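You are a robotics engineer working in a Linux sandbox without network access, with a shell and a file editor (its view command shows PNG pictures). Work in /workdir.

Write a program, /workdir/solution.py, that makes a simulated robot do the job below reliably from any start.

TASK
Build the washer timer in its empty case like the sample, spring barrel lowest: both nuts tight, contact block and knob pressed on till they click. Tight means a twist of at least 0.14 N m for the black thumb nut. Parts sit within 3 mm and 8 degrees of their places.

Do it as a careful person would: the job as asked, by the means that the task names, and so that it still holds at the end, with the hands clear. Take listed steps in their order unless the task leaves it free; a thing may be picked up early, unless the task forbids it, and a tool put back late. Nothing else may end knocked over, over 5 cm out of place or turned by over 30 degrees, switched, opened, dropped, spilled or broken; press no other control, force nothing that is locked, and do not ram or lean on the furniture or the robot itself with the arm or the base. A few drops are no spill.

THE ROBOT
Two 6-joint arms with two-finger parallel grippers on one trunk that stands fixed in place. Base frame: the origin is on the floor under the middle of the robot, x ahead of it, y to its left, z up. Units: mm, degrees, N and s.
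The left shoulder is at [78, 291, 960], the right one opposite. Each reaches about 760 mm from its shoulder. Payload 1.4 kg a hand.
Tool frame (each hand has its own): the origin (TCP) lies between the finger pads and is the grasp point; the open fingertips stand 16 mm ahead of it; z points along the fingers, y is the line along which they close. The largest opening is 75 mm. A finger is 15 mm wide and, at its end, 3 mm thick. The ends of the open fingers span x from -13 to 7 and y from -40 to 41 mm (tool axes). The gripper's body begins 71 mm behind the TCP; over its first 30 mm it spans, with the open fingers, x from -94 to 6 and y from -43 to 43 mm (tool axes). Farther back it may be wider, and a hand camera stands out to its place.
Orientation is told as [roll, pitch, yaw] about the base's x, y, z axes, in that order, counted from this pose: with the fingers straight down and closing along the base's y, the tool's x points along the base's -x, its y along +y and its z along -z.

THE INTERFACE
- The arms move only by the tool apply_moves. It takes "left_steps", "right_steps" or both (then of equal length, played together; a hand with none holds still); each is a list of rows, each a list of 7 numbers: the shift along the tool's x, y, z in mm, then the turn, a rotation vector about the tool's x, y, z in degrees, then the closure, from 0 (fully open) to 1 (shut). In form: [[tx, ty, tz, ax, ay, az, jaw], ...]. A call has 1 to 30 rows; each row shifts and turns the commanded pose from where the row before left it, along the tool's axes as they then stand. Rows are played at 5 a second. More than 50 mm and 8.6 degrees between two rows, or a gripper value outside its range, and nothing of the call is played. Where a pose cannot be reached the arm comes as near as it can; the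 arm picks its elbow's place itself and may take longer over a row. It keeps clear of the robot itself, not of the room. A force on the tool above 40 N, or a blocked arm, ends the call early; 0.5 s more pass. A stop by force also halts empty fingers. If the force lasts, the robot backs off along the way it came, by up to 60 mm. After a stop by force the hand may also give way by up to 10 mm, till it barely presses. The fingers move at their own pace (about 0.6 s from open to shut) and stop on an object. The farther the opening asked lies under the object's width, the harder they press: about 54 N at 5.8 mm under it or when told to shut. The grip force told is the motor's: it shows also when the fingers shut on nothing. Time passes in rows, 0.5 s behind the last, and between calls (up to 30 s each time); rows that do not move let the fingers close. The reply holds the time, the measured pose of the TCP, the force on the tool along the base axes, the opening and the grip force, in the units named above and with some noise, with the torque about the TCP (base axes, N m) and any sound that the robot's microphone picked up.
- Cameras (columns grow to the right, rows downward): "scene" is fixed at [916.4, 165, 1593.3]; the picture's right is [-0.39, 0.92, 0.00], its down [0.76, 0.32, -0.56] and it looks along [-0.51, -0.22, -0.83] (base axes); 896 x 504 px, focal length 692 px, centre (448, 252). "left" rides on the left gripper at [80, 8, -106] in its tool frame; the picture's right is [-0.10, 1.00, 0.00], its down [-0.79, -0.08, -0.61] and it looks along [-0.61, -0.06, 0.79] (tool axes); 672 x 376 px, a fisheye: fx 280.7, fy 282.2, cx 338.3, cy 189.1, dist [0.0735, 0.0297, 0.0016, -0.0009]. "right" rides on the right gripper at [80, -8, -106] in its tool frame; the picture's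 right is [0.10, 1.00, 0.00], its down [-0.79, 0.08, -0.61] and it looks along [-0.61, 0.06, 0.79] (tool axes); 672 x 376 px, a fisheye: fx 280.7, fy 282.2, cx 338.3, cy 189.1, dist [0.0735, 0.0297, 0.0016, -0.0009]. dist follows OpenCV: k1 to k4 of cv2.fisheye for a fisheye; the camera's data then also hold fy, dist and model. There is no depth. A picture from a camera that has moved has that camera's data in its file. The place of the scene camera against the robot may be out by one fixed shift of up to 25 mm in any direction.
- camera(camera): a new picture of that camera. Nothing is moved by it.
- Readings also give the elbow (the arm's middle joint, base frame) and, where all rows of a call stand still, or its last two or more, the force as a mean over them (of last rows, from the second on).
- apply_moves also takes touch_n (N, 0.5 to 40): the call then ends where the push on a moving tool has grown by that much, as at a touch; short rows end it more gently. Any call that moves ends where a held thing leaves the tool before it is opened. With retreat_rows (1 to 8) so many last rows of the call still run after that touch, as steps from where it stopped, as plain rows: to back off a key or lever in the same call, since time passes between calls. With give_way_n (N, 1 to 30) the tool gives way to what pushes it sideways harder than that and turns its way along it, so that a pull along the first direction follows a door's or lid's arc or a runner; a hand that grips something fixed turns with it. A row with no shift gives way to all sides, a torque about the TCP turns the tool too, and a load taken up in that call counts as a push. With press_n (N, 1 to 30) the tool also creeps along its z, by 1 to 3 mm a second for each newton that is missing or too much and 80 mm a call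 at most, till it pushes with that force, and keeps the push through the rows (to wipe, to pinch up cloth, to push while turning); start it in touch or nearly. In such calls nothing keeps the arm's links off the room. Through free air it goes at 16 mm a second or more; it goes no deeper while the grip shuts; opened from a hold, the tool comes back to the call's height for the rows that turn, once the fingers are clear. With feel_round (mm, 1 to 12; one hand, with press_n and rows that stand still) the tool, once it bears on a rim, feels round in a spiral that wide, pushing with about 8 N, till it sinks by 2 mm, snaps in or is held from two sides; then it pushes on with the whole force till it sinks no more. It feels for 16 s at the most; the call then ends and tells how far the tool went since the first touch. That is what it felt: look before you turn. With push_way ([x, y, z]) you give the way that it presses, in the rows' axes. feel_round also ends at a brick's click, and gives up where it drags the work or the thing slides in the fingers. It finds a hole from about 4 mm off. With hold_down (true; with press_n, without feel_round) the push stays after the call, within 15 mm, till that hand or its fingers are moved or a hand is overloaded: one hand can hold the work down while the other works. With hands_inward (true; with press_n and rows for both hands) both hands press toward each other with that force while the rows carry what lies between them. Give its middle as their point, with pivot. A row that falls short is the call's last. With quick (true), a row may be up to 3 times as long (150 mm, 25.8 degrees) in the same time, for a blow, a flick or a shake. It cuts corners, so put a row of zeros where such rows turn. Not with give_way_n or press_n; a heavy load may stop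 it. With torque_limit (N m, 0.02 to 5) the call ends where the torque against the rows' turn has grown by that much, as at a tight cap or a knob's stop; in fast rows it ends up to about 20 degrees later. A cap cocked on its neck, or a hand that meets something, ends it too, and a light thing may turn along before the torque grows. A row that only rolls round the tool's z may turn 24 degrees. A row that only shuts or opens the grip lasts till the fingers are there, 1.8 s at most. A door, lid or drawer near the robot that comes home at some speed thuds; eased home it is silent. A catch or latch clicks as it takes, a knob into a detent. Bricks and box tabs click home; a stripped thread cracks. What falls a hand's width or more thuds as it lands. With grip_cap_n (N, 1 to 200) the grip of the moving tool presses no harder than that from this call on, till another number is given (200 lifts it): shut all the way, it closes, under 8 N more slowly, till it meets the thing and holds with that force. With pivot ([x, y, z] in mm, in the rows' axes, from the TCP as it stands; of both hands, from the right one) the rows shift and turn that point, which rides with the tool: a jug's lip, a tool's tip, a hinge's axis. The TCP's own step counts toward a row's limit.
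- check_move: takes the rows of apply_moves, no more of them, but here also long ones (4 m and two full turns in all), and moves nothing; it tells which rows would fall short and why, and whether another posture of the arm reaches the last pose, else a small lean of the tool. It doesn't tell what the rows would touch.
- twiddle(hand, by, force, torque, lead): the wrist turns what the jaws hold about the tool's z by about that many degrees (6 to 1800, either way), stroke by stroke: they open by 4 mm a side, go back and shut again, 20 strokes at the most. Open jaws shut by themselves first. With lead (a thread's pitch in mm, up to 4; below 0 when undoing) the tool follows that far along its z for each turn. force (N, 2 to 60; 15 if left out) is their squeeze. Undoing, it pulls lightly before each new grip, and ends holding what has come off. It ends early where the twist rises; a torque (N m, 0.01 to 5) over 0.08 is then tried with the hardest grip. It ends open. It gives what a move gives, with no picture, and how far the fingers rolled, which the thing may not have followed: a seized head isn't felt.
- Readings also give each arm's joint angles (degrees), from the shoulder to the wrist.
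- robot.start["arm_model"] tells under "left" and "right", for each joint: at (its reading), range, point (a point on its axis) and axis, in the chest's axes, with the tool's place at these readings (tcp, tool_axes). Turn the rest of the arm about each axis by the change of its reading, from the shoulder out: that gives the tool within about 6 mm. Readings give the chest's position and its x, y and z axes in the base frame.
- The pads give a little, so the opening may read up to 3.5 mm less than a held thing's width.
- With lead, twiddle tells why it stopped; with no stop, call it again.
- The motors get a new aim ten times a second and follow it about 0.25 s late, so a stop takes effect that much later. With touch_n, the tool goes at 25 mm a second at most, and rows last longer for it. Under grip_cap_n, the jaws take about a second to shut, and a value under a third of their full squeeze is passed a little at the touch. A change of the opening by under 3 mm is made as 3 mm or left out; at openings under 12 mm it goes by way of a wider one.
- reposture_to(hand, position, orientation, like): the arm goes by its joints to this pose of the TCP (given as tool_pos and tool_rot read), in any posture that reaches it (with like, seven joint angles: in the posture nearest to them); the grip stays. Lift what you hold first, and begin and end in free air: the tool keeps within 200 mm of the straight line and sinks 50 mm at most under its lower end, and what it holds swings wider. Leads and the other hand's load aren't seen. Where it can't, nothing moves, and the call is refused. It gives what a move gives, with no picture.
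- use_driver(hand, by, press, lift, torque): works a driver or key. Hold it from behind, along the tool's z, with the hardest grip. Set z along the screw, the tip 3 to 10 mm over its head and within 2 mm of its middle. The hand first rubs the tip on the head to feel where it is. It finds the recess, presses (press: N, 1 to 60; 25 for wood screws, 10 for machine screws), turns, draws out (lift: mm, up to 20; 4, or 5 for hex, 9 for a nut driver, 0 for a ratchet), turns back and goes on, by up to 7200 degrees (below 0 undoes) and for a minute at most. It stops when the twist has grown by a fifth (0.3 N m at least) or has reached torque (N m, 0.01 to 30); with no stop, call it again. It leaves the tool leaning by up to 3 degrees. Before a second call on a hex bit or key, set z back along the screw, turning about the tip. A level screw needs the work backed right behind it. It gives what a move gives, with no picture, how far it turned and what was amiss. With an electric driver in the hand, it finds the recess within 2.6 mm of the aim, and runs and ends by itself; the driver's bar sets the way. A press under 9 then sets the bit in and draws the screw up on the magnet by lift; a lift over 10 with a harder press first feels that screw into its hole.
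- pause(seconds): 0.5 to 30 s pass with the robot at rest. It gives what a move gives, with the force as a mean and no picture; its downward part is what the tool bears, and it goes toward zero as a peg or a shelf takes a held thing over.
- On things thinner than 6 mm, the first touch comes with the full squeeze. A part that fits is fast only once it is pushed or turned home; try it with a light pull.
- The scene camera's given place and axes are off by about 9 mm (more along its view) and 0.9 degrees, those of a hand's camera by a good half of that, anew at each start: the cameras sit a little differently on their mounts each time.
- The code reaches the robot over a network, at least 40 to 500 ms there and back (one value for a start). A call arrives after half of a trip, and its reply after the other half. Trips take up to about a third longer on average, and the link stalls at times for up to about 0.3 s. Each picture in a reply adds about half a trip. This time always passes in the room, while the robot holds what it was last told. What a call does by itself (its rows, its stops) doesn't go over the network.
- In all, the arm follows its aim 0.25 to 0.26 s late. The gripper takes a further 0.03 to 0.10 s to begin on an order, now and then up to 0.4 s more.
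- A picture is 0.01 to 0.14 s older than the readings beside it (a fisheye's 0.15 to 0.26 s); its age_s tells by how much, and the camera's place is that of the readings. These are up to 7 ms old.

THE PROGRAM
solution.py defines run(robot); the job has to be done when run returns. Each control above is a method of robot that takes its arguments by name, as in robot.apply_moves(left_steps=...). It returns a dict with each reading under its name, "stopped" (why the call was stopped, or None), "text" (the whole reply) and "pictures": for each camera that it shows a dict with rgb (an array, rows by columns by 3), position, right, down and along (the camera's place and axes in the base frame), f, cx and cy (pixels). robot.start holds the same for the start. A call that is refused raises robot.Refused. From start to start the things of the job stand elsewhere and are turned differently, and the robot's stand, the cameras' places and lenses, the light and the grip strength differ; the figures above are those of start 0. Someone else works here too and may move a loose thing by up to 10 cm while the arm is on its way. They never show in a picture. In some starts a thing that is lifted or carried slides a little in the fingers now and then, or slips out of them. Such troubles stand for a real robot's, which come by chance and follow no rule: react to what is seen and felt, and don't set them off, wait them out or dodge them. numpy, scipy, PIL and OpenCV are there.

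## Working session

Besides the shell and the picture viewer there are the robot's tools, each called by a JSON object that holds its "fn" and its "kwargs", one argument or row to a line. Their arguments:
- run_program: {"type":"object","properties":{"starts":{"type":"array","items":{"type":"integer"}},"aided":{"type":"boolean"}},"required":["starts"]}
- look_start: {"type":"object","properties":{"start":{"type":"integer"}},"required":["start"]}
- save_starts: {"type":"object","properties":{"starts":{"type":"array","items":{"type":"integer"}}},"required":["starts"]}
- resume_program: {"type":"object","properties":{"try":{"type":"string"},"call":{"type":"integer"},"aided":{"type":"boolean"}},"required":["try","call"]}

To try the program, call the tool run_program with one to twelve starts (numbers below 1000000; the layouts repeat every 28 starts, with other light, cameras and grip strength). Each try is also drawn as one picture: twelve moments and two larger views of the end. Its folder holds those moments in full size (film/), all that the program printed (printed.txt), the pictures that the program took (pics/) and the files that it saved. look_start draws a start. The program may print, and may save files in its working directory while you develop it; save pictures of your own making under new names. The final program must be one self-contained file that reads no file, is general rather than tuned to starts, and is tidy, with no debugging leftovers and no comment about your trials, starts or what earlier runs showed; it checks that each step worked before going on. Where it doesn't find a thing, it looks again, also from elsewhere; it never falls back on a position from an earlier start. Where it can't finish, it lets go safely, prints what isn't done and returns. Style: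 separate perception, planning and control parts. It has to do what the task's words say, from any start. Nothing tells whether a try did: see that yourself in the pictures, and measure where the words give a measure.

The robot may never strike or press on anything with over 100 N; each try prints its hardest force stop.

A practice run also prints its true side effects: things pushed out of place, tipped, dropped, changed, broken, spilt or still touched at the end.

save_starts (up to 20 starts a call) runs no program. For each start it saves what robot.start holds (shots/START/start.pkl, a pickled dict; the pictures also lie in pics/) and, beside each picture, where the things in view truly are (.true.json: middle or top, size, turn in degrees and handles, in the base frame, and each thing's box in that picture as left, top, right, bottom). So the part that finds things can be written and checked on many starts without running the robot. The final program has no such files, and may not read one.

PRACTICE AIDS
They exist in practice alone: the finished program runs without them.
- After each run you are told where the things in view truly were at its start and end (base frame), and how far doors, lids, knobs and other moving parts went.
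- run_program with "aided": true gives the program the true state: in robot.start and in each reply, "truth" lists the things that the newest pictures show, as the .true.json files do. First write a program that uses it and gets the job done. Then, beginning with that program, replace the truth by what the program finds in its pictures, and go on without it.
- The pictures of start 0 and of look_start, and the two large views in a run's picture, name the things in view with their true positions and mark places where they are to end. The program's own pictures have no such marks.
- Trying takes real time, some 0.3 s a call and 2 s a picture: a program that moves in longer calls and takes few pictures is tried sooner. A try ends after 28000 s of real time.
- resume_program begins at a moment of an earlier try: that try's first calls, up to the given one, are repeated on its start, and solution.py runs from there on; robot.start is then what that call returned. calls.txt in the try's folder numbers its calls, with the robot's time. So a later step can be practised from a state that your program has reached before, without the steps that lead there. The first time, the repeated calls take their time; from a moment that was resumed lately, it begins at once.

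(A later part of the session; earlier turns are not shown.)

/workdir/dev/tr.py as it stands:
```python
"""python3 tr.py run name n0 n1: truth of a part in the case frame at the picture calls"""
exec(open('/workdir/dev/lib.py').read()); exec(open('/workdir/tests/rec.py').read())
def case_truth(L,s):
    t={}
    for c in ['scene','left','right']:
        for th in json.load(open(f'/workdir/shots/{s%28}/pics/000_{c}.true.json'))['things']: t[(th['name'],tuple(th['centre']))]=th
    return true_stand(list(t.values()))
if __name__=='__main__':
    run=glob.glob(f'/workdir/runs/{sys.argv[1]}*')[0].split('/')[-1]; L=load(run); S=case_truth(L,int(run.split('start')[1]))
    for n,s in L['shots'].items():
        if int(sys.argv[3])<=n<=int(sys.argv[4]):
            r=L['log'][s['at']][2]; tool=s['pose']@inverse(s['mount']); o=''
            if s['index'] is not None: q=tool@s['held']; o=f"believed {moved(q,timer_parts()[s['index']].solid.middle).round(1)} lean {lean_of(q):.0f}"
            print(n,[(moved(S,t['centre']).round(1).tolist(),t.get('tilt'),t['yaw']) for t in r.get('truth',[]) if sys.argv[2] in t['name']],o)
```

```bash
cd /workdir && cat src/60_hand.py
```

```text
# ======================================================================================
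# Control: what a hand can do with the parts
# ======================================================================================

class Lost(Trouble):
    """A part is not where it was thought to be."""


class Gone(Trouble):
    """A part cannot be found."""


class Moved(Trouble):
    """A part was found somewhere else."""


def squared(held, solid):
    """How a part lies in the hand once the pads have shut on it."""
    across = held[:3, np.abs(held[1, :3]).argmax()]
    axes = Rotation.align_vectors((0, np.sign(across[1]), 0), across)[0].as_matrix()
    held = frame(axes, FINGERTIP - axes @ FINGERTIP) @ held
    return shifted(held, (0, -moved(held, solid.middle)[1], 0))


class Hand:
    """An arm that looks at the parts, takes them and builds them in."""
    PARKED = np.array([-55.0, -5, 95, 70, 90, 0])
    PECKS = ((0, 0), (0, 0), (-1.5, 0), (1.5, 0), (0, 0), (-3, 0), (3, 0), (0, 1.4), (0, -1.4), (0, 0),
             (1.6, 1.6), (-1.6, -1.6), (1.6, -1.6), (-1.6, 1.6))      # along and across the camera's view
    HARD_TWIST = 0.16   # N m beyond the friction of the joints
    COCKED_NUT = 19.35  # a nut that keeps the fingers this far apart is jammed aslant between them

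    def __init__(self, robot, side, world):
        self.arm, self.world = Arm(robot, side), world
        self.calibrated = False
        self.part = None
        self.held = None        # the part in the tool frame
        self.width = 0.0        # of the part, between the fingers
        self.origin = None      # the pose in which the part was taken

    # -- getting about

    def outline(self):
        """Points over the hand and what it holds, in the tool frame."""
        points = hand_points(max(self.arm.opening, FULL_OPENING * (1 - self.arm.closure)))
        return points if self.part is None else np.vstack([points, moved(self.held, self.part.solid.points[::3])])

    def rise_needed(self):
        """A function that tells for tool poses how much higher the hand has to be to move sideways."""
        relief, points = Relief(self.world.bodies(self.part)), self.outline()
        return lambda tools: relief.rise(moved(tools, points))

    def rise(self, least=0.0):
        arm = self.arm
        height = max(self.rise_needed()(arm.tool), least)
        out = way_out(arm.model, moved(arm.tool, self.outline()))
        if length(out) > 3:
            goal = shifted(raised(arm.tool, height), out)
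            arm.lift(min(height, 15))
            arm.glide(goal)
        elif height > 3:
            arm.lift(height)

    def travel(self, goal, least=0.0):
        """Goes to a clear place over a goal, at least so much higher."""
        self.rise()
        rise = self.rise_needed()
        clear = shifted(goal, way_out(self.arm.model, moved(goal, self.outline())))
        self.arm.swing(self.arm.model.joints_for(raised(clear, max(rise(goal), rise(clear), least))), rise)

    def park(self):
        """Gets out of the other arm's way."""
        if np.abs(self.arm.joints - self.PARKED).max() > 5:
            if self.arm.model is None:
                self.arm.swing(self.PARKED)
            else:
                self.rise()
                self.arm.swing(self.PARKED, self.rise_needed())
        self.arm.aim = None     # a stop of the other arm resets the commanded pose of this one, too

    # -- looking

    def fit_view(self, picture, wide):
        """Fits a picture's pose to the case; also tells how surprising the result is."""
        arm, others = self.arm, self.world.loose_bodies()
        arm.pose_picture(picture)
        doubt = arm.camera_doubt(picture.joints)
        fit = Fit(picture.pose) if wide else fit_camera(picture, doubt, others, (8, 5, 3, 2, 1.5))
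        if wide or fit.count > 200 and fit.support < 0.4:
            fit = search_camera(picture, doubt * (1 if wide else 4), others)
        step = step_of(inverse(picture.pose) @ fit.pose)
        return fit, step @ np.linalg.solve(doubt + np.linalg.inv(fit.information + 1e-6 * np.eye(6)), step)

    def look(self, wide=False):
        """Takes a picture and learns from it where the hand is, if it shows the case clearly."""
        arm = self.arm
        if self.part is not None:
            self.part.pose = arm.tool @ self.held
        for _ in range(2):
            picture = arm.snap()
            fit, surprise = self.fit_view(picture, wide)
            if surprise < 60:
                break
            note(f"     cam surprised {fit.support:.2f}/{fit.count} s{surprise:.0f}")  #DBG
        before = arm.miss(HERE)  #DBG
        found = fit.support * fit.count
        if fit.support > 0.4 and found > 25 and (surprise < 12 + found / 5 or found > 300):
            arm.learn(picture, fit, jolt=max(surprise - 15, 0) / 50)
            picture.fit = fit
        note(f"     cam {'rejected ' * (picture.fit is None)}{fit.support:.2f}/{fit.count} s{surprise:.0f}", before - arm.miss(HERE))  #DBG
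        return picture

    def go_to_view(self, target, distance, elevation, swing=0.0):
        view = plan_view(self.arm.model, self.arm.mount, self.world.bodies(), target, distance, elevation, swing)
        if view is None:
            raise Trouble(f"the {self.arm.side} hand finds no place to look from")
        self.travel(view)

    def overview(self):
        """A picture of the table from the posture in which the arm began."""
        self.arm.choose_opening(FULL_OPENING)
        self.arm.swing(self.arm.chain.at)
        picture = self.arm.snap()
        picture.hide_hand(self.arm.mount, picture.opening)
        return picture

    def calibrate(self):
        """Learns the errors of the arm and of its camera's mount from three views of the case."""
        arm, pictures = self.arm, []
        arm.choose_opening(FULL_OPENING)
        for view in ((300, 62, 0), (260, 56, -35), (230, 48, 35)):
            self.go_to_view(np.array([0, -20, FLOOR]), *view)
            pictures.append(self.look(wide=True))
        mount = fit_mount(pictures, arm.told_mount)
        note("mount", step_of(inverse(arm.told_mount) @ mount.pose), mount.support)  #DBG
        pictures = [picture for picture in pictures if picture.fit is not None]
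        if not pictures or mount.support < 0.25:
            raise Trouble(f"the {arm.side} camera does not show the case and the fingers")
        arm.mount, arm.model = mount.pose, ArmModel(arm.chain, arm.model.stand)
        for picture in pictures:
            arm.learn(picture, picture.fit)
        self.world.base, self.calibrated = arm.model.base(), True

    def sight(self, picture, part, expected):
        """The pose of a part that should lie about where it is expected."""
        score, pose = sight_again(picture, part, expected, self.world.bodies(part))
        fit = self.measure(picture, part, pose)
        unmoved = self.measure(picture, part, expected) if score < SURE_SCORE else fit
        if unmoved.support > max(fit.support + 0.15, 0.5):
            fit = unmoved
        elif score < 0.7 * LEAST_SCORE:
            self.world.false_leads.append((part.name, moved(expected, part.solid.middle)))
            part.pose = None
            raise Lost(f"the {part.name} is not where it was seen")
        part.pose = fit.pose
        resting = settled(part, part.pose)
        step = step_of(inverse(settled(part, expected)) @ resting)
        if length(step[:3]) > 12 or length(step[3:]) > (30 if part.is_toppled(expected) else 12):
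            part.pose = resting
            raise Moved(f"the {part.name} lies elsewhere")
        return part.pose

    def measure(self, picture, part, pose):
        arm = self.arm
        sink = np.sqrt(arm.tool[2, :3] @ arm.model.doubt_at(arm.joints)[:3, :3] @ arm.tool[2, :3])
        return fit_resting(picture, part, pose, sink, self.world.bodies(part))

    def look_again(self, part, pose):
        """Measures a part once more after a short move; one that is hidden or barely shows keeps its pose."""
        seen = inverse(self.arm.tool) @ pose
        picture, others = self.look(), self.world.bodies(part)
        share = share_seen(picture, part, pose, others)
        fit = self.measure(picture, part, self.arm.tool @ seen)
        if share > 0.4 and fit.support > (0.25 if share > 0.8 else 0.4):
            return fit.pose
        note(f"   unclear {share:.2f}")  #DBG
        score, found = sight_near(picture, part, settled(part, pose), others)
        if score > LEAST_SCORE and length((found - pose)[:2, 3]) > 5:
            part.pose = settled(part, found)
            raise Moved(f"the {part.name} has shifted")
        return pose

    def look_at_held(self):
        """Learns where the hand is and how the part lies in it, which may have slid."""
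        self.check_hold()
        picture, part, tool = self.look(), self.part, self.arm.tool
        fit = fit_held(picture, part, tool, self.held, self.world.bodies(part))
        note(f"   held {fit.support:.2f}/{fit.count}", step_of(inverse(tool @ self.held) @ fit.pose))  #DBG
        if fit.support > 0.2:
            self.held = inverse(tool) @ fit.pose

    # -- taking and putting down

    def holds(self):
        return self.part is not None and -5.5 < self.arm.opening - self.width < 3

    def check_hold(self):
        if not self.holds():
            raise Lost(f"the {self.part.name} is not between the fingers")

    def widest_opening(self, part, tool, least):
        """How far the fingers can open at a tool pose without coming near other things."""
        openings = np.minimum(least + np.arange(0, 21, 4), FULL_OPENING)
        cramp = Relief(self.world.bodies(part), part).cramp(moved(tool, hand_points(openings)))
        return openings[np.cumprod(cramp[1:] == 0).sum()]

    def reach_round(self, part, pose, grip):
        """Sets the open fingers down on both sides of a part; returns its pose."""
        arm, lead = self.arm, np.zeros(3)
        for attempt in range(4):
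            overlap = moved(pose, part.corners)[:, 2].max() - moved(pose @ grip, FINGERTIP)[2]
            hover = np.clip(overlap + 4, 10, 22) + arm.slack()
            arm.glide(raised(pose @ grip, hover), pace=15)
            pose = self.look_again(part, pose)
            arm.dip(FINGERTIP, moved(pose @ grip, FINGERTIP) + lead + 4 * UP, 5 if part.hub else 4)
            arm.settle(FINGERTIP, moved(pose @ grip, FINGERTIP)[2])
            pose = self.look_again(part, pose)
            ahead, aside, deep = arm.miss(pose @ grip) @ level_axes(arm.tool)
            note(f"  at grip: ahead {ahead:.1f} aside {aside:.1f} deep {deep:.1f} open {arm.opening:.0f}")  #DBG
            shallowest = np.clip(overlap - 2.7, 3, 3 + attempt)
            if abs(ahead) < (2.8 if part.round else 4) and abs(aside) < 5 and -shallowest < deep < 6:
                return pose
            lead += 0.6 * level_axes(arm.tool) @ np.clip((ahead, aside, 0), -5, 5)
            arm.lift(hover + 6)
        raise Trouble(f"the fingers do not get round the {part.name}")

    def inspect(self, part, expected):
        """The pose of a part, seen from a good place close by."""
        self.arm.choose_opening(FULL_OPENING)
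        self.go_to_view(moved(expected, part.solid.middle), 160, 62)
        return self.sight(self.look(), part, expected)

    def approach(self, part, expected, tool, opening):
        """Sets the fingers down at a tool pose that is planned for the expected pose of a part; returns its pose."""
        self.arm.choose_opening(opening)
        self.travel(tool, least=50)
        picture = self.look()
        if share_seen(picture, part, expected, self.world.bodies(part)) > 0.85 and not part.is_toppled(expected):
            pose = self.sight(picture, part, expected)
        else:
            pose = self.inspect(part, expected)
            self.arm.choose_opening(opening)
            self.travel(tool, least=50)
            self.look()
        grip, relief = inverse(expected) @ tool, Relief(self.world.bodies(part), part)
        if length((pose - expected)[:2, 3]) > 4 and np.isinf(relief.cramp(moved(pose @ grip, hand_points(opening)))):
            part.pose = settled(part, pose)
            raise Moved(f"the {part.name} lies too near to other things for this grip")
        return self.reach_round(part, pose, grip)

    def take(self, part, transfer):
        arm, opening = self.arm, transfer.width + transfer.room
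        tool = above_ground(transfer.start @ transfer.grip, hand_points(opening))
        opening = opening if part.hub else self.widest_opening(part, tool, opening)
        pose = self.approach(part, transfer.start, tool, opening)
        for last in (False, False, True):
            for force in (10, 200):     # a hard first touch can flip a small part
                arm.set_opening(0, grip_cap_n=force)
            if last or part.fastening != "thread" or arm.opening < self.COCKED_NUT:
                break
            note("  cocked", arm.opening)  #DBG
            arm.set_opening(opening)
            pose = self.reach_round(part, pose, inverse(transfer.start) @ tool)
        self.held = squared(inverse(arm.tool) @ pose, part.solid)
        self.part, self.width, self.origin = part, transfer.width, transfer.start
        note("  shut", arm.opening, arm.reply[arm.side + "_grasp_force"])  #DBG
        self.check_hold()
        self.rise(least=25)

    def pull(self, part, pull):
        arm, expected = self.arm, part.pose
        hook = above_ground(pull.hook, hand_points(pull.opening))
        start = self.approach(part, expected, hook, pull.opening)
        goal = shifted(hook, (start - expected)[:3, 3] * (1, 1, 0) + pull.way + HOOK_GAP * unit(pull.way))
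        arm.glide(goal, pace=6, free=False)
        note("  pulled", arm.miss(goal))  #DBG
        part.pose = settled(part, shifted(start, pull.way))
        self.rise(least=50)
        part.pose = settled(part, self.inspect(part, part.pose))

    def let_go(self, pose):
        """Opens the fingers, leaves the part at a pose, and rises."""
        self.arm.set_opening(self.widest_opening(self.part, self.arm.tool, self.width + 9))
        self.part.pose, self.part = pose, None
        self.rise(least=45)

    def height_over(self, pose):
        return (self.arm.tool @ self.held)[2, 3] - pose[2, 3]

    def lower_to(self, pose):
        """Brings the held part down until it rests at a pose."""
        goal = above_ground(pose @ inverse(self.held), hand_points(self.width))
        if self.height_over(pose) > 14:
            self.arm.glide(raised(goal, 8), free=False)
        self.arm.glide(raised(goal, -2), pace=5, free=False)
        self.arm.settle(FINGERTIP, moved(goal, FINGERTIP)[2] + 1)
        self.check_hold()
        note("  lowered", step_of(inverse(pose) @ self.arm.tool @ self.held))  #DBG

    def put_down(self, pose):
        self.travel(pose @ inverse(self.held), least=35)
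        self.look_at_held()
        self.lower_to(pose)
        self.let_go(settled(self.part, raised(self.arm.tool @ self.held, -self.height_over(pose))))

    def release(self):
        """Puts back what the hand still holds, and gets clear of the things."""
        if self.part is not None:
            try:
                self.check_hold()
                self.put_down(self.origin)
            except Lost:
                self.let_go(None)
        self.rise(least=25)

    def set_down_here(self):
        """Lowers what the hand holds until it touches something, and lets it go."""
        if self.part is not None:
            self.arm.glide(raised(self.arm.tool, -self.height_over(HERE)), pace=5, free=False, touch_n=10)
            self.let_go(None)

    # -- building in

    def bring_over(self, seat):
        self.travel(raised(seat, self.part.entry) @ inverse(self.held), least=25)
        self.look_at_held()

    def sinks_in(self, seat):
        """Tells whether the held part, dipped at its entry, goes on down."""
        arm, part, height = self.arm, self.part, self.height_over(seat)
        inside = part.entry - (4.5 if part.entry > 12 else 2.5)
        for _ in range(3):
            if arm.clicked or height < inside:
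                break
            arm.deepen(3)
            before, height = height, self.height_over(seat)
            if height > before - 0.7:
                break
        self.check_hold()
        if part.fastening == "thread" and height < inside:      # a nut that is not on its stud would fall
            self.look_at_held()
            return self.height_over(seat) < inside + 0.5 and length((arm.tool @ self.held - seat)[:2, 3]) < 3.2
        return arm.clicked or height < inside

    def is_caught(self):
        """Lifts the held part off its entry; tells whether it stays there, as a nut that has taken its thread."""
        before = self.arm.tool
        self.arm.lift(14, free=False)
        return self.part.fastening == "thread" and -self.arm.miss(before)[2] < 5

    def thread_on(self, seat):
        """Gets the held part onto its pin, stud or shaft, or into its pocket, by light dips."""
        arm, part, lead = self.arm, self.part, np.zeros(3)
        for peck in self.PECKS:
            arm.glide(raised(seat, part.entry + 4.5) @ inverse(self.held), pace=9)
            self.look_at_held()
            note("  hover", step_of(inverse(raised(seat, part.entry)) @ arm.tool @ self.held))  #DBG
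            target = seat[:3, 3] + level_axes(arm.tool) @ (*peck, part.entry + 1)
            arm.dip(self.held[:3, 3], target + lead, 8, may_roll=part.round)
            lead += 0.4 * np.clip(target - (arm.tool @ self.held)[:3, 3], -3, 3) * (1, 1, 0)
            went_in = self.sinks_in(seat)
            note("  peck", step_of(inverse(raised(seat, part.entry)) @ arm.tool @ self.held), lead)  #DBG
            if went_in or self.is_caught():
                return
        raise Trouble(f"the {part.name} does not go on")

    def press(self, seat):
        """Pushes the held part down harder and harder until it clicks."""
        arm, point = self.arm, self.held[:3, 3]
        arm.take_command()
        per_newton, rest = arm.load(point, -UP), arm.aim
        for force in np.arange(4.0, 25, 4):
            done = arm.play(rest + np.outer([force - 2, force, force], per_newton))
            note(f"  press {force}", step_of(inverse(seat) @ arm.tool @ self.held), arm.reply[arm.side + "_force"])  #DBG
            if arm.clicked or not done:
                break
        if done:
            arm.play(rest + np.outer(np.linspace(force, 0, 4)[1:], per_newton))
        note(f"  eased", step_of(inverse(seat) @ arm.tool @ self.held), arm.reply[arm.side + "_force"])  #DBG
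        return arm.clicked

    def build_in(self, seat):
        part, self.arm.clicked = self.part, False
        self.thread_on(seat)
        if part.fastening == "click":
            if not self.press(seat):
                raise Trouble(f"the {part.name} does not click")
        elif not part.fastening:
            self.lower_to(seat)
        self.let_go(raised(seat, 4.6 * (part.fastening == "thread")))

    def height_of(self, part):
        """How far a part is seen to stand over its seat; inf if the picture does not tell."""
        picture, others = self.look(), self.world.bodies(part)
        doubt = spread((0.4, 0.4, 1.5), (1.5, 1.5, 0.3))
        fits = [fit_part(picture, part, raised(part.seat, height), doubt, others, (4, 3, 2, 1.5))
                for height in np.arange(0, part.entry + 1, 2.5)]
        fit = max(fits, key=lambda fit: fit.support * fit.count ** 0.25)
        height, oblique = fit.pose[2, 3] - part.seat[2, 3], unit((picture.pose - fit.pose)[:3, 3])[2] < 0.95
        note(f"  check {fit.support:.2f}/{fit.count} height {height:.1f} lean {lean_of(fit.pose):.0f} ray {unit((picture.pose - fit.pose)[:3, 3])[2]:.2f}", *(f"{f.support:.1f}" for f in fits[:8]))  #DBG
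        return height if oblique and fit.support > 0.38 and fit.count > 15 else np.inf

    def stroke(self, nut, strokes, angle):
        """Turns a nut by one stroke and goes back; tells the twist at its end, or None if the grip failed.

        A nut that stands fast can roll out of the fingers; that counts as an endless twist.
        """
        arm, width, axis = self.arm, nut.widths[0], inverse(strokes.grip)[:3, 3]
        arm.dip(axis, nut.seat[:3, 3] + 6 * UP, 6, may_roll=True)
        arm.settle(axis, nut.seat[2, 3])
        arm.set_opening(0)
        m0, w = moved(arm.tool, axis) - nut.seat[:3, 3], arm.opening  #DBG
        twist, arc = None, arm.model.joints_for(strokes.arc(strokes.first, strokes.first - angle))
        if -5.5 < arm.opening - width < 3:
            if arm.follow(arc[1:], free=False, quick=True):
                twist = arm.reply[f"{arm.side}_wrist_torque"][2]
            elif "left the tool" in arm.reply["text"] and length(arm.miss(nut.seat @ strokes.grip, axis)[:2]) > 8:
                twist = np.inf
        note("  stroke", m0, w, moved(arm.tool, axis) - nut.seat[:3, 3], f"at {strokes.heading_of(arm.tool):.0f}", "M", arm.reply[arm.side + "_wrist_torque"], arm.reply[arm.side + "_grasp_force"], twist)  #DBG
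        arm.set_opening(width + FINGER_ROOM)
        back = raised(strokes.arc(strokes.heading_of(arm.tool), strokes.first), 18)
        arm.follow(arm.model.joints_for(np.concatenate([raised(back[:1], -9), back])), quick=True)
        return twist

    def screw_down(self, nut, strokes):
        """Turns a nut until it lies on the plate and the fingers slip on it at their hardest grip."""
        arm, span = self.arm, strokes.first - strokes.last
        arm.choose_opening(nut.widths[0] + FINGER_ROOM)
        self.travel(strokes.tools(strokes.last))
        for heading in (strokes.last, strokes.last + span / 2):
            arm.swing(arm.model.joints_for(raised(strokes.tools(heading), 25)))
            self.look()
        arm.follow(arm.model.joints_for(raised(strokes.arc(strokes.last + span / 2, strokes.first), 18)))
        free, hard, failed, turns, down_at = [], 0, 0, 0, np.inf
        for count in range(int(12 * 360 / span)):
            if hard > 2 or failed or count % 5 == 0:
                height = self.height_of(nut)
                down_at = min(down_at, turns) if height < (2 if hard else 1.1) else np.inf
                if turns >= down_at + (0 if hard > 2 else 2.5):
                    return self.rise(least=30)
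            angle = min(span, 70) if hard else span
            twist = self.stroke(nut, strokes, angle)
            failed = failed + 1 if twist is None else 0
            if failed > 4:
                break
            if not failed:
                turns += angle / 360
                hard = hard + 1 if twist > (np.median(free) if len(free) > 3 else 0.1) + self.HARD_TWIST else 0
                free += [] if hard else [twist]
        raise Trouble("the thumb nut does not get tight")
```

```bash
cd /workdir && cat src/70_job.py && sed -n 120,238p src/15_things.py
```

```text
# ======================================================================================
# The job
# ======================================================================================

class Job:
    """Decides what is done next, and by which hand."""
    LOOKOUTS = np.array([(40, 0, 0), (-50, 110, 0), (-50, 230, 0), (-50, 350, 0), (-100, 0, 0), (-70, -100, 0),
                         PLATE_AT])
    VANTAGES = ((230, 0), (200, 35), (280, -35))    # distance, and swing off the line from the shoulder

    def __init__(self, robot):
        self.robot, self.world = robot, World()
        self.hands = {side: Hand(robot, side, self.world) for side in ("left", "right")}
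        self.surveys = 0

    # -- the hands

    def models(self):
        return {side: hand.arm.model for side, hand in self.hands.items()}

    def park(self, but=None):
        for hand in self.hands.values():
            if hand is not but:
                hand.park()

    def ready(self, side):
        """The hand of that side, calibrated, with the other one out of its way."""
        hand = self.hands[side]
        self.park(but=hand)
        if not hand.calibrated:
            hand.calibrate()
        return hand

    def nearest_side(self, point):
        return min(self.hands, key=lambda side: length(self.models()[side].shoulder_at - point))

    def persist(self, attempts, step, *arguments):
        """Repeats a step until it tells that it is through."""
        for _ in range(attempts):
            try:
                for hand in self.hands.values():
                    if hand.part is not None:
                        hand.release()
                if step(*arguments):
                    return True
            except Trouble as trouble:
                print(trouble)
                if isinstance(trouble, Gone):
                    break
        return False

    def wind_up(self):
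        """Leaves the hands empty and clear of the work."""
        for hand in self.hands.values():
            for step in [hand.release, hand.set_down_here] * (hand.part is not None) + [hand.park] * 2:
                try:
                    step()
                except Trouble as trouble:
                    print(trouble)

    # -- finding things

    def overviews(self):
        """Pictures of the whole table: the scene camera's, then those of the hands."""
        self.park()
        yield Picture(self.robot.camera(camera="scene")["pictures"]["scene"])
        for hand in self.hands.values():
            self.park(but=hand)
            yield hand.overview()

    def find_case(self):
        """Finds the case and tells the arms where they stand."""
        for picture in self.overviews():
            base = find_case(picture)
            picture.pose = base @ picture.told
            to_camera = adjoint(inverse(picture.pose))
            fit = search_camera(picture, to_camera @ spread((4, 4, 20), (1, 1, 1.5)) @ to_camera.T, FURNITURE)
            if fit.support > 0.45:
                self.world.base = base
                for hand in self.hands.values():
                    hand.arm.model = ArmModel(hand.arm.chain, base)
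                return True
        return False

    def survey(self, wanted):
        """Looks the whole workplace over with the hands' cameras, each time from other places."""
        pictures, (distance, swing) = [], self.VANTAGES[self.surveys % len(self.VANTAGES)]
        self.surveys += 1
        for target in sorted(self.LOOKOUTS, key=self.nearest_side):
            hand = self.ready(self.nearest_side(target))
            hand.arm.choose_opening(FULL_OPENING)
            try:
                hand.go_to_view(target, distance, 65, swing)
            except Trouble as trouble:
                print(trouble)
            pictures.append(hand.look())
        self.world.survey(pictures, wanted)
        note("survey", *(f"{p.name[:5]}" + ("?" if p.pose is None else f"{p.pose[:3, 3].round()}{p.score:.2f}") for p in self.world.parts if not p.mounted))  #DBG
        return wanted.pose is not None

    def search(self, part):
        """Looks for a part all over the workplace, and on its seat, where it may have fallen."""
        for _ in range(2):
            for _, swing in self.VANTAGES:
                if not self.survey(part):
                    hand = self.ready(self.nearest_side(part.seat[:3, 3]))
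                    hand.go_to_view(part.seat[:3, 3], 160, 45, swing)
                    self.take_height(hand, part, hand.height_of(part))
                if part.pose is not None:
                    return
            self.world.false_leads.clear()
        raise Gone(f"the {part.name} is nowhere to be seen")

    @staticmethod
    def take_height(hand, part, height):
        """Notes whether a part that is seen so high over its seat sits there, or else where it is."""
        part.pose = raised(part.seat, max(height, 0)) if np.isfinite(height) else None
        part.mounted = height < {"": 2.2, "click": 2.2 if hand.arm.clicked else -np.inf, "thread": 7}[part.fastening]

    def check_seat(self, hand, part):
        """Looks if a part sits where it belongs, if need be from a second place."""
        self.take_height(hand, part, hand.height_of(part))
        if not part.mounted:
            hand.go_to_view(part.seat[:3, 3], 160, 45)
            self.take_height(hand, part, hand.height_of(part))

    # -- moving the parts

    def plan(self, part, failed, later=None):
        """The next move for a part, planned for calibrated arms; None if there is none."""
        while True:
            move = plan_move(part, self.models(), Relief(self.world.bodies(part), part), failed, later)
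            fresh = [side for side in ([move.side] if move else self.hands) if not self.hands[side].calibrated]
            if not fresh:
                return move
            self.ready(fresh[0])

    def make_move(self, part, move, failed):
        """Carries out a pull or a transfer; one that goes wrong is added to the failed ones."""
        hand, at_seat = self.ready(move.side), False
        if isinstance(move, Pull): note(f"== {part.name} PULL {move.side} {move.cost:.0f}", part.pose[:3, 3], desc(move.hook), move.way)  #DBG
        else: note(f"== {part.name} {move.side} {move.cost:.0f}", move.start[:3, 3], desc(move.start @ move.grip), move.end[:3, 3], desc(move.end @ move.grip), move.room)  #DBG
        try:
            if isinstance(move, Pull):
                failed.append(move)
                hand.pull(part, move)
            elif move.final:
                hand.take(part, move)
                hand.bring_over(move.end)
                at_seat = True
                hand.build_in(move.end)
            else:
                hand.take(part, move)
                hand.put_down(move.end)
        except Trouble as trouble:
            print(trouble)
            at_seat &= not hand.holds()
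            if isinstance(trouble, Lost):
                part.pose = None
            elif not isinstance(trouble, Moved) and isinstance(move, Transfer):
                failed.append(move)
            hand.release()
            if part.pose is not None and not at_seat:
                part.pose = settled(part, hand.inspect(part, part.pose))
        if at_seat:
            self.check_seat(hand, part)

    def move_on(self, part, failed, later=None):
        """Makes the next move with a part; if there is none even after a closer look, with its nearest neighbour."""
        move = self.plan(part, failed, later)
        if move is None:
            part.pose = settled(part, self.ready(self.nearest_side(part.pose[:3, 3])).inspect(part, part.pose))
            move = self.plan(part, failed, later)
        for neighbour in self.world.neighbours_of(part) if move is None else ():
            move = self.plan(neighbour, failed, Relief(self.world.bodies(neighbour), neighbour))
            if move is not None:
                return self.make_move(neighbour, move, failed)
        if move is None:
            raise Trouble(f"no hand can take the {part.name}")
        self.make_move(part, move, failed)

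    def move_clear(self, part, failed):
        """Moves a loose part that the parts before it would hem in; tells whether it is clear."""
        if part.pose is None:
            self.search(part)
        later = Relief(self.world.bodies_before(part), part)
        if part.mounted or not is_hemmed_in(part, self.models(), later):
            return True
        self.move_on(part, failed, later)
        return False

    def tighten(self, nut):
        strokes = plan_strokes(nut, self.models(), Relief(self.world.bodies(nut), nut))
        if strokes is None:
            raise Trouble("no hand can turn the thumb nut")
        hand = self.ready(strokes.side)
        note("strokes", strokes.side, desc(strokes.grip), strokes.first, strokes.last)  #DBG
        try:
            hand.screw_down(nut, strokes)
        except Trouble:
            hand.release()
            self.check_seat(hand, nut)
            raise
        nut.pose = nut.seat

    def advance(self, part, failed):
        """Takes a part one move further; tells whether it is built in for good."""
        if part.pose is None:
            self.search(part)
        if not part.mounted:
            self.move_on(part, failed)
        if part.mounted and part.fastening == "thread":
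            self.tighten(part)
        return part.mounted

    def build(self):
        if self.world.base is None and not self.persist(2, self.find_case):
            return
        for number, part in enumerate(self.world.parts):
            if ONLY == ['survey']: return self.survey(part)  #DBG
            if part.done or ONLY and not any(name in part.name for name in ONLY): continue  #DBG
            checkpoint(self, part.name)  #DBG
            if part.kind == "plate":
                self.persist(1, self.survey, part)
                for waiting in self.world.parts[number + 1:]:
                    self.persist(7, self.move_clear, waiting, [])
            part.done = self.persist(14, self.advance, part, [])
            if not part.done:
                return


def run(robot):
    job = Job(robot)
    job.build()
    job.wind_up()
    undone = [part.name for part in job.world.parts if not part.done]
    print("not done: " + ", ".join(undone) if undone else "the timer is built")
    name: str
    solid: Solid
    seat: np.ndarray        # its pose when built in
    entry: float            # how far over its seat it meets its pin, stud, shaft or pocket
    grips: np.ndarray       # tool poses in its frame
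    widths: np.ndarray      # between the fingers, for each grip
    stances: list           # its poses at rest on level ground, the usual one first
    kind: str = "round"     # or "block" or "plate"
    fastening: str = ""     # "click" or "thread"
    hub: bool = False       # it is held by a hub over a wider disc
    teeth: float = 0.0      # their depth
    ripple: float = 0.0     # how far lobes, ribs or blurred teeth stand off the round rim
    pose: np.ndarray = None
    mounted: bool = False   # it sits on its pin, stud or shaft or in its pocket
    done: bool = False

    def __post_init__(self):
        self.widths = np.broadcast_to(self.widths, len(self.grips))
        self.corners = np.vstack(self.solid.hulls())
        self.round = self.kind == "round"

    def is_toppled(self, pose):
        return self.round and lean_of(pose) > 45

    def has_heading(self, pose):
        """Tells whether a turn about the vertical would show."""
        return not self.round or abs(pose[2, 2]) < 0.9


def stack(bore, *discs):
    """A round solid from the radius of its bore and (radius, top, stuff) of its discs, the lowest first."""
    lows = [0] + [top for _, top, _ in discs]
    cylinders = [(0, 0, radius, low, top, stuff) for (radius, top, stuff), low in zip(discs, lows)]
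    if bore:
        cylinders.append((0, 0, bore, lows[-1] - 0.1, lows[-1] + 0.02, "bore"))
    return Solid(cylinders=cylinders, spacing=1.5)


TILTS = np.r_[-40.0:41:5, 43, 46, 48, 50]
ALL_ROUND = upright(np.zeros(3), np.arange(0.0, 360, 10))
LYING = frame(turn((0, 90, 0)), (-15, 0, 6))        # the contact block with its strips up
LEANING = frame(turn((0, 12, 0)), (0, 0, 1.3))      # the same, about to tip onto its foot


def leaning(solid, lean):
    """The pose in which a solid leans by that much and touches the ground."""
    axes = turn((0, lean, 0))
    return frame(axes, -(solid.points @ axes[2]).min() * UP - axes @ solid.middle * (1, 1, 0))


def grips_all_round(point, most):
    """Tool poses that close along y on a point, tilted by up to so much either way."""
    axes = np.concatenate([tool_axes(np.arange(-most, most + 1.0, 5), heading) for heading in (0.0, 180.0)])
    return frame(axes, point - axes @ (0.5, 0, 9.5))


def pinches(tip, tilts=TILTS):
    """Tool poses whose pads shut on the z axis with the fingertips at that height."""
    axes = tool_axes(tilts, 0.0)
    lower = np.maximum(axes[:, 2] @ (FINGERTIP - HEEL), 0)
    return frame(axes, np.c_[np.minimum(0.11 * tilts, 0.25 * tilts) - 4.4, 0 * tilts, tip + lower] - axes @ FINGERTIP)


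def round_part(name, solid, leans, place, peg_top, width, tip, **more):
    stances = [leaning(solid, lean) for lean in (0, *leans)]
    return Part(name, solid, upright(place), peg_top - place[2], pinches(tip), width, stances, **more)


def gear(colour, radius):
    solid = stack(1.75, (radius, 4.1, colour), (6.33, 14.1, colour))
    pin, on_rim_and_hub = PINS[colour], 180 - np.degrees(np.arctan2(10, radius - 5.5))
    return round_part(f"{colour} gear", solid, (90, on_rim_and_hub, 180), pin, pin[2] + PIN_LENGTH, 13, 5.5,
                      hub=True, teeth=2.2, ripple=0.3)


def contact_block():
    boxes = [(-5.95, 5.95, -13.9, 13.9, 0, 29.2, "brown")]
    for y in (-8, 0, 8):
        boxes += [(-6.3, -5.8, y - 2.16, y + 2.16, 11.8, 29.8, "brass"),
                  (-6.3, 6.3, y - 2.16, y + 2.16, 29.1, 29.8, "brass")]
    solid, by_sides = Solid(boxes, spacing=1.5), grips_all_round((-1.5, 0, 20), 135)
    by_ends = np.concatenate([inverse(LYING) @ upright((0, 0, 0), heading) @ pinches(3) for heading in (-90, 90)])
    widths = [28] * len(by_sides) + [30] * len(by_ends)
    return Part("contact block", solid, upright((*POCKET, FLOOR)), 5.8, np.concatenate([by_sides, by_ends]), widths,
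                [LYING, HERE, leaning(solid, -90)], "block", "click")


def top_plate():
    holes = [(x, y, radius, 3.9, 4.02, "bore") for (x, y), radius in zip((*POSTS, SHAFT), (3.05, 3.05, 3.5))]
    solid = Solid([(-20, 20, -71, 71, 0, 4, "clear")], holes, spacing=1.5)
    grips = [upright((0, y, 0), heading + skew) @ pinches(-2.5) for heading in (-90, 90)
             for y, skew in ((-20, 0), (0, 0), (20, 0), (60, 0), (60, -15), (60, 15))]
    return Part("top plate", solid, upright((0, 0, POST_TOP)), SHAFT_TOP - POST_TOP, np.concatenate(grips), 40,
                [HERE], "plate")


def timer_parts():
    """All parts in the order of building."""
    barrel = stack(4.15, (18.8, 10.7, "grey"), (6.85, 16.7, "grey"))
    brass = stack(3.75, (22.95, 3.9, "brass"), (7.5, 9.8, "brass"))
    cam = stack(3.75, (12, 7.8, "red"))
    nut = stack(3.25, (6.5, 3, "black"), (9.85, 12, "black"))
    knob = stack(0, (15.85, 16.7, "cream"), (14, 18.8, "cream"), (10.1, 19, "steel"))
    return [round_part("spring barrel", barrel, (90, 180), (*SHAFT, FLOOR), SHAFT_TOP, 14, 11, hub=True),
            gear("white", 14.05), gear("yellow", 17.05), gear("blue", 19),
            round_part("brass gear", brass, (90, 180), (*SHAFT, 31.8), SHAFT_TOP, 15, 4.1,
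                       hub=True, teeth=2.2, ripple=0.2),
            round_part("switch cam", cam, (90,), (*SHAFT, 41.7), SHAFT_TOP, 25, 1.5, ripple=0.8),
            contact_block(), top_plate(),
            *(round_part("thumb nut", nut, (90, 180), (*post, PLATE_TOP), STUD_TOP, 20, 3, fastening="thread")
              for post in POSTS),
            round_part("knob", knob, (90, 180), (*SHAFT, PLATE_TOP + 2.1), SHAFT_TOP, 32, 8, fastening="click")]


SAMPLE_PARTS = [(part.solid, shifted(part.seat, (*SAMPLE_AT, 0))) for part in timer_parts()]
FURNITURE = [(SIGN, HERE), (TRESTLE, upright(PLATE_AT)), *SAMPLE_PARTS]
HOUSINGS = [(CASE, HERE), (BENCH, HERE)]
```

```bash
cd /workdir/dev && cat sc2.py st.py g7.py ed.py; cat feas.py | head -50; ls ../runs | tail -14
```

```text
exec(open('/workdir/dev/lib.py').read()); exec(open('/workdir/tests/rec.py').read())
exec(open('/workdir/dev/tr.py').read().split("if __name__")[0])
import pickle
seen=[]
for s in range(28):
    S=case_truth(None,s)
    if any(length(S[:3,3]-q[:3,3])<8 for q in seen): continue
    seen.append(S)
    st=pickle.load(open(f'/workdir/shots/{s}/start.pkl','rb'))
    models={side:ArmModel(Chain(st['arm_model'][side],np.round(st['chest position'],-1)),S) for side in('left','right')}
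    W=World(); W.base=S; out=[]
    for p in W.parts:
        c=grip_costs(p,p.seat[None],models,Relief(W.bodies(p),p))[0].min(1)
        out.append(f'{c.min():.1f}/{(c<c.min()+4).sum()}')
        p.pose=p.seat
    print(s,*out,flush=True)
"""load a saved job state"""
exec(open('/workdir/dev/plans.py').read().split("if __name__")[0])
def state(run,n=None):
    fs=sorted(glob.glob(f'/workdir/runs/{run}/state_*.pkl'),key=lambda f:int(f.split('_')[-1][:-4])); f=fs[-1] if n is None else [f for f in fs if int(f.split('_')[-1][:-4])<=n][-1]
    class U(pickle.Unpickler):
        def persistent_load(s,k): return None if k[0]=='robot' else globals()[k[1]]
    job,n=U(open(f,'rb')).load(); fresh=timer_parts()
    for p,q in zip(job.world.parts,fresh): q.pose,q.done,q.mounted,q.score=p.pose,p.done,p.mounted,0
    job.world.parts=fresh
    return job
def show(u): return None if u is None else ('PULL',u.side,desc(u.hook),round(float(np.degrees(np.arcsin(u.hook[2,1])))),u.way.round(),round(u.cost,1)) if isinstance(u,Pull) else (u.side,u.room,desc(u.start@u.grip),desc(u.end@u.grip),u.grip[:2,3].round(),'seat' if u.final else u.end[:2,3],round(u.cost,1))
"""collect pictures of sight_again calls with true tilts"""
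exec(open('/workdir/dev/lib.py').read()); exec(open('/workdir/tests/rec.py').read())
exec(open('/workdir/dev/tr.py').read().split("if __name__")[0])
import re
out=[]; names=[p.name for p in timer_parts()]; rnd=np.random.default_rng(0)
for run in sorted(glob.glob('/workdir/runs/03*_start*')+glob.glob('/workdir/runs/029*_start*')):
    if run.split('/')[-1][:3] in ('035','036','037','038'): continue
    try: L=pickle.load(open(run+'/log.pkl','rb'))
    except Exception: continue
    S=case_truth(L,int(run.split('start')[1])); name=None; seen=set()
    for line in open(run+'/notes.txt'):
        m=re.match(r'(\d+)\|\d+ (.*)',line)
        if not m: continue
        n,t=int(m[1]),m[2].strip()
        if t.startswith('=='): name=' '.join(t.split()[1:3]) if 'knob' not in t else 'knob'; at=np.array(re.search(r'\[(.*?)\]',t)[1].split(),float)
        if t.startswith('sight') and n in L['shots'] and n not in seen and name not in (None,'contact block','top plate'):
            seen.add(n); s=L['shots'][n]; r=L['log'][s['at']][2]
            tr=[x for x in r.get('truth',[]) if name in x['name']]
            if not tr: continue
            x=min(tr,key=lambda x:length(moved(S,x['centre'])[:2]-at[:2])); c=moved(S,x['centre'])
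            ks=[k for k,nm in enumerate(names) if nm==name and s['parts'][k] is not None]
            if not ks or c[2]>30: continue
            k=min(ks,key=lambda k:length(s['parts'][k][:2,3]-c[:2]))
            if length(s['parts'][k][:2,3]-c[:2])>20: continue
            odd=(x.get('tilt') or 0)>3 or lean_of(s['parts'][k])>45
            if odd or rnd.random()<0.25:
                out.append(dict(run=run.split('/')[-1],n=n,k=k,tilt=x.get('tilt'),centre=c,shot=s,pic=list(L['log'][s['at']][3].values())[0]))
pickle.dump(out,open('/tmp/g7.pkl','wb')); print(len(out))
import collections; print(collections.Counter((names[o['k']],int(round(o['tilt']/30)*30)) for o in out))
def sub(f,a,b,n=1):
    f='/workdir/src/'+f if '/' not in f else f
    s=open(f).read(); assert a in s,(f,a); open(f,'w').write(s.replace(a,b) if n==0 else s.replace(a,b,n))
def span(f,a,b,new):
    """replace from marker a up to (not including) marker b"""
    f='/workdir/src/'+f if '/' not in f else f
    s=open(f).read(); i=s.index(a); j=s.index(b,i) if b else len(s); open(f,'w').write(s[:i]+new+s[j:])
"""first-move costs of all parts in all layouts (direct grip cost at the start pose, three rooms)"""
exec(open('/workdir/dev/plans.py').read().split("if __name__")[0])
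var=sys.argv[1]
if var=='slim':
    import re
    src=open('/workdir/src/15_things.py').read()
    f=src[src.index('def shut_hand'):src.index('SHUT_HAND = ')].replace('(-FINGERTIP[2], -HEEL[2], 50), (FINGERTIP[0], HEEL[0], -95)','(-FINGERTIP[2], -HEEL[2], 19, 50), (FINGERTIP[0], HEEL[0], -44, -95)')
    exec(f); SHUT_HAND=shut_hand()
for s in map(int,sys.argv[2:]):
    W,models,stand=setup(s); out=[]; t0=time.time()
    for i,p in enumerate(W.parts):
        rel=Relief(W.bodies(p),p)
        c=grip_costs(p,p.pose[None],models,rel).min()
        if c>6:
            c2=grip_costs(p,p.pose[None],models,rel,4.5,5).min()
            out.append(f'{p.name[:5]}({p.pose[0,3]:.0f},{p.pose[1,3]:.0f}) {c:.0f}/{c2:.0f}')
        p.pose=p.seat
    print(s,f'{time.time()-t0:.0f}s',' | '.join(out),flush=True)
037_start143
038_start143
039_start171
039_start173
039_start174
039_start176
039_start179
039_start182
039_start186
039_start188
039_start189
039_start190
039_start193
039_start195
```

```bash
cd /workdir && cat src/50_arm.py
```

```text
# ======================================================================================
# Control: one arm with its gripper and camera
# ======================================================================================

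class Trouble(Exception):
    """A step did not go as planned."""


def read_pose(reply, side):
    axes = Rotation.from_euler("xyz", reply[f"{side}_tool_rot"], degrees=True).as_matrix()
    return frame(axes @ FINGERS_DOWN, reply[f"{side}_tool_pos"])


class Arm:
    """Moves an arm through the friction of its joints.

    A joint trails its aim by a lag that depends on the way it runs and on its load. The aims are set that
    much ahead, and the lags are learnt from where the joints come to rest.
    """
    LAG = np.array([0.6, 0.15, 0.62, 0.74, 0.85, 0.82])
    LAG_PER_LOAD = np.array([0, 1.1, 0.37, 1.7, 0, 0])
    SAG_PER_LOAD = np.array([0, 0.2, 0.15, 0, 0, 0])
    FLEX = np.array([0.08, 0.07, 0.04, 0.15, 0.08, 0.13])     # reading ahead of the link, per degree of lag
    PLAY = np.array([0.17, 0, 0, 0, 0.08, 0])                 # the same, by backlash

    def __init__(self, robot, side):
        start = robot.start
        self.robot, self.side = robot, side
        self.chain = Chain(start["arm_model"][side], np.round(start["chest position"], -1))
        self.model = None
        self.told_mount = inverse(read_pose(start, side)) @ Picture(start["pictures"][side]).told
        self.mount = self.told_mount
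        self.lag = np.array([-self.LAG, self.LAG])
        self.closure = 0.0
        self.aim = None
        self.clicked = False    # the last sound of a push fit was that of going home
        self._read(start)

    # -- readings

    def _set_joints(self, read):
        lag = np.zeros(6) if self.aim is None else self.aim - read
        self.read_joints = read
        self.joints = read - self.FLEX * lag - self.PLAY * np.tanh(lag / 0.12)

    def _read(self, reply):
        self._set_joints(self.chain.solve(read_pose(reply, self.side)))
        self.reply, self.opening = reply, reply[f"{self.side}_width"]
        for sound in re.findall(r"\b(snap|click|pop)", reply["text"].partition("heard:")[2].partition("\n")[0]):
            self.clicked = sound != "pop"

    @property
    def tool(self):
        return self.model.tool(self.joints)

    def slack(self):
        """By how many millimetres more the tool's height is unsure; a stretched elbow does not keep to its aim."""
        return float(np.clip(38 - self.joints[ELBOW], 0, 12))

    def miss(self, goal, point=FINGERTIP):
        """From a point of the tool to where it would be at the goal."""
        return moved(goal, point) - moved(self.tool, point)

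    # -- commands

    def _ask(self, control, **arguments):
        try:
            return getattr(self.robot, control)(**arguments)
        except self.robot.Refused as refusal:
            raise Trouble(f"the {self.side} arm refuses: {refusal}") from refusal

    def _rows(self, aims):
        poses = self.chain.pose(np.vstack([self.aim, aims]))
        return step_of(inverse(poses[:-1]) @ poses[1:])

    def _cut(self, aims, longest):
        """The aims with more put in between wherever a row would be too long."""
        for _ in range(4):
            rows = self._rows(aims)
            cuts = 1 + (np.maximum(length(rows[:, :3]) / 48, length(rows[:, 3:]) / 8.3) / longest).astype(int)
            aims = np.vstack([np.linspace(a, b, n + 1)[1:] for a, b, n in zip([self.aim, *aims], aims, cuts)])
        return aims

    def send(self, steps, aim, **options):
        """Plays steps of the commanded pose, which end at the aim (None if that is not known)."""
        rows = [[*map(float, step), self.closure] for step in steps]
        reply = self._ask("apply_moves", **{f"{self.side}_steps": rows}, **options)
        self.aim = None if reply["stopped"] or "out of reach" in reply["text"] else aim
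        self._read(reply)
        return self.aim is not None

    def play(self, aims, **options):
        """Commands a list of joint aims; tells whether all were played."""
        aims = self._cut(np.array(aims), 3 if options.get("quick") else 1)
        batches = (aims[k:k + 30] for k in range(0, len(aims), 30))
        return all(self.send(self._rows(batch), batch[-1], **options) for batch in batches)

    def lags(self, joints):
        """The lags of the joints in a posture, as they run backwards and as they run forwards."""
        load = self.chain.loads(joints)
        return self.lag + self.SAG_PER_LOAD * load + np.outer((-1, 1), self.LAG_PER_LOAD * np.abs(load))

    def take_command(self):
        """Sets the aim to where the arm stands, if it is not known."""
        if self.aim is None:
            aim = self.joints + self.lags(self.joints).mean(0)
            pose = self.chain.pose(aim)
            angles = Rotation.from_matrix(pose[:3, :3] @ FINGERS_DOWN).as_euler("xyz", degrees=True)
            reply = self._ask("reposture_to", hand=self.side, position=pose[:3, 3].tolist(),
                              orientation=angles.tolist(), like=np.insert(aim, 2, 0).tolist())
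            self.aim = aim
            self._read(reply)

    def aims_for(self, path):
        """The aims that run the joints along a path, and the way in which each joint runs last."""
        self.take_command()
        aims, before, way = [], self.joints, np.zeros(6)
        lag = np.clip(self.aim - self.joints, *self.lags(self.joints))
        for joints in path:
            running = np.abs(joints - before) > 0.03
            way = np.where(running, np.sign(joints - before), way)
            lag = np.where(running, np.where(way < 0, *self.lags(joints)), lag)
            if not aims and np.abs(before + lag - self.aim).max() > 0.3:
                aims.append(before + lag)
            aims.append(joints + lag)
            before = np.where(running, joints, before)
        return np.array(aims), way

    def follow(self, path, free=True, **options):
        """Runs the joints along a path; free says that nothing should be in the way."""
        path = np.clip(path, *(self.chain.limits + (2.5, -2.5)).T)
        for _ in range(3):
            start, (aims, way) = self.joints, self.aims_for(path)
            done = self.play([*aims, aims[-1]], **options)
            short = path[-1] - self.joints
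            if not free:
                return done
            if self.slack():
                short -= short[ELBOW] * UNFOLDING
                way *= ~PITCHING
            if done and np.abs(short).max() < 2.5:
                lesson = np.clip(short, -0.6, 0.6) * (way * (path[-1] - start) > 0.6)
                self.lag += lesson * np.where([way < 0, way > 0], 0.4, 0.1)
                return True
            note("  short", short)  #DBG
            self.aim = None
            if self.reply["stopped"]:
                break
            path = path[length(path - self.joints).argmin():]
        raise Trouble(f"the {self.side} arm did not get where it was sent")

    def line(self, goal, pace):
        """Joints along the straight way to a tool pose, slowing down towards its end."""
        step = step_of(inverse(self.tool) @ goal)
        count = int(np.ceil(max(length(step[:3]), 4 * length(step[3:])) / pace)) + 1
        share = 1 - np.linspace(1, 0, count + 1)[1:] ** 1.4
        return self.model.joints_for(between(self.tool, goal, share))

    def glide(self, goal, pace=12.0, **options):
        return self.follow(self.line(goal, pace), **options)

    def lift(self, height, **options):
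        """Goes straight up with the three joints that cannot sway the hand sideways."""
        path = self.line(raised(self.tool, height), pace=15)
        self.follow(np.where(PITCHING, path, self.joints), **options)

    def swing(self, joints, rise=None):
        """Goes to a posture through free air; rise tells for tool poses how much higher they have to be."""
        count = int(np.ceil(np.abs(joints - self.joints).max() / 5.5)) + 2
        share = (1 - np.cos(np.linspace(0, np.pi, count + 1)[1:, None])) / 2
        path = self.joints + share * (joints - self.joints)
        if rise is not None:
            apart = np.abs(np.arange(count) - np.arange(count)[:, None])
            for _ in range(2):
                tools = self.model.tool(path)
                lever = length((tools[:, :3, 3] - self.model.shoulder_at)[:, :2])
                path[:, SHOULDER] -= np.degrees((rise(tools) - 15 * np.maximum(apart - 1, 0)).max(1) / lever)
        self.follow(np.vstack([path, joints]))

    def rates(self, point):
        """How a point of the tool moves per degree of each joint, one row a joint."""
        poses = self.model.tool(self.joints + np.vstack([np.zeros(6), 0.01 * np.eye(6)]))
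        places = moved(poses, [point])[:, 0]
        return (places[1:] - places[0]) / 0.01

    def downward(self):
        """The steps of the joints that lower the tool by a millimetre."""
        here, lower = self.model.joints_for(raised(self.tool, np.array([[0], [-1]])))
        return (lower - here) * PITCHING

    def deepen(self, depth):
        """Goes on downwards from the last aim."""
        self.take_command()
        self.play(self.aim + np.outer([depth / 2, depth, depth], self.downward()))

    def settle(self, point, height):
        """Goes on downwards where a point of the tool has stopped short of a height."""
        for _ in range(2):
            over = moved(self.tool, point)[2] - height
            if over > 1.2:
                note(f"  deepen {over:.1f}")  #DBG
                self.deepen(min(over + 0.5, 6))

    def dip(self, point, target, depth, may_roll=False):
        """Brings a point of the tool to a target close by and then straight down.

        The base joint is too coarse for this, so the wrist makes the sideways step.
        """
        rates, miss = self.rates(point), target - moved(self.tool, point)
        axes = self.chain.walk(self.joints)[1] @ self.model.stand[:3, :3].T
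        across = axes[SHOULDER]
        used = [1, 2, 3]
        if may_roll and abs(rates[5] @ across) > max(0.35, abs(miss @ across) / 5):
            used.append(5)
        elif abs(miss @ across) > 0.5:
            used.append(4)
        over, down = np.zeros(6), self.downward()
        over[used] = (*miss, 0) @ np.linalg.pinv(np.c_[rates, axes @ across][used])
        path = [over * (share, share, share, share, 1, 1) for share in (0.3, 0.7)]
        path += [over + down * step for step in np.linspace(0, depth, 2 + int(depth / 2.5))]
        self.follow(self.joints + path, free=False)

    def load(self, point, force):
        """The lags with which the joints press a point of the tool with a force."""
        return np.degrees(self.rates(point) @ force) / STIFFNESS * (1 + self.FLEX)

    def choose_opening(self, opening):
        """Sets the opening that the fingers take during the next move."""
        self.closure = float(np.clip(1 - opening / FULL_OPENING, 0, 1))

    def set_opening(self, opening, **options):
        self.choose_opening(opening)
        self.send(np.zeros((1, 6)), self.aim, **options)

    # -- the camera

    def snap(self):
        """A picture of the hand's camera."""
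        picture = Picture(self.robot.camera(camera=self.side)["pictures"][self.side])
        self._set_joints(self.chain.solve(picture.told @ inverse(self.told_mount)))
        picture.joints, picture.opening = self.joints, self.opening
        return picture

    def pose_picture(self, picture):
        picture.pose = self.model.tool(picture.joints) @ self.mount
        picture.hidden[:] = 0
        picture.hide_hand(self.mount, picture.opening)

    def camera_doubt(self, joints):
        to_camera = adjoint(inverse(self.mount))
        return to_camera @ self.model.doubt_at(joints) @ to_camera.T

    def learn(self, picture, fit, jolt=0.0):
        to_camera = adjoint(inverse(self.mount))
        information = to_camera.T @ fit.information @ to_camera
        self.model.learn(picture.joints, fit.pose @ inverse(self.mount), information, jolt)
        picture.pose = self.model.tool(picture.joints) @ self.mount
```

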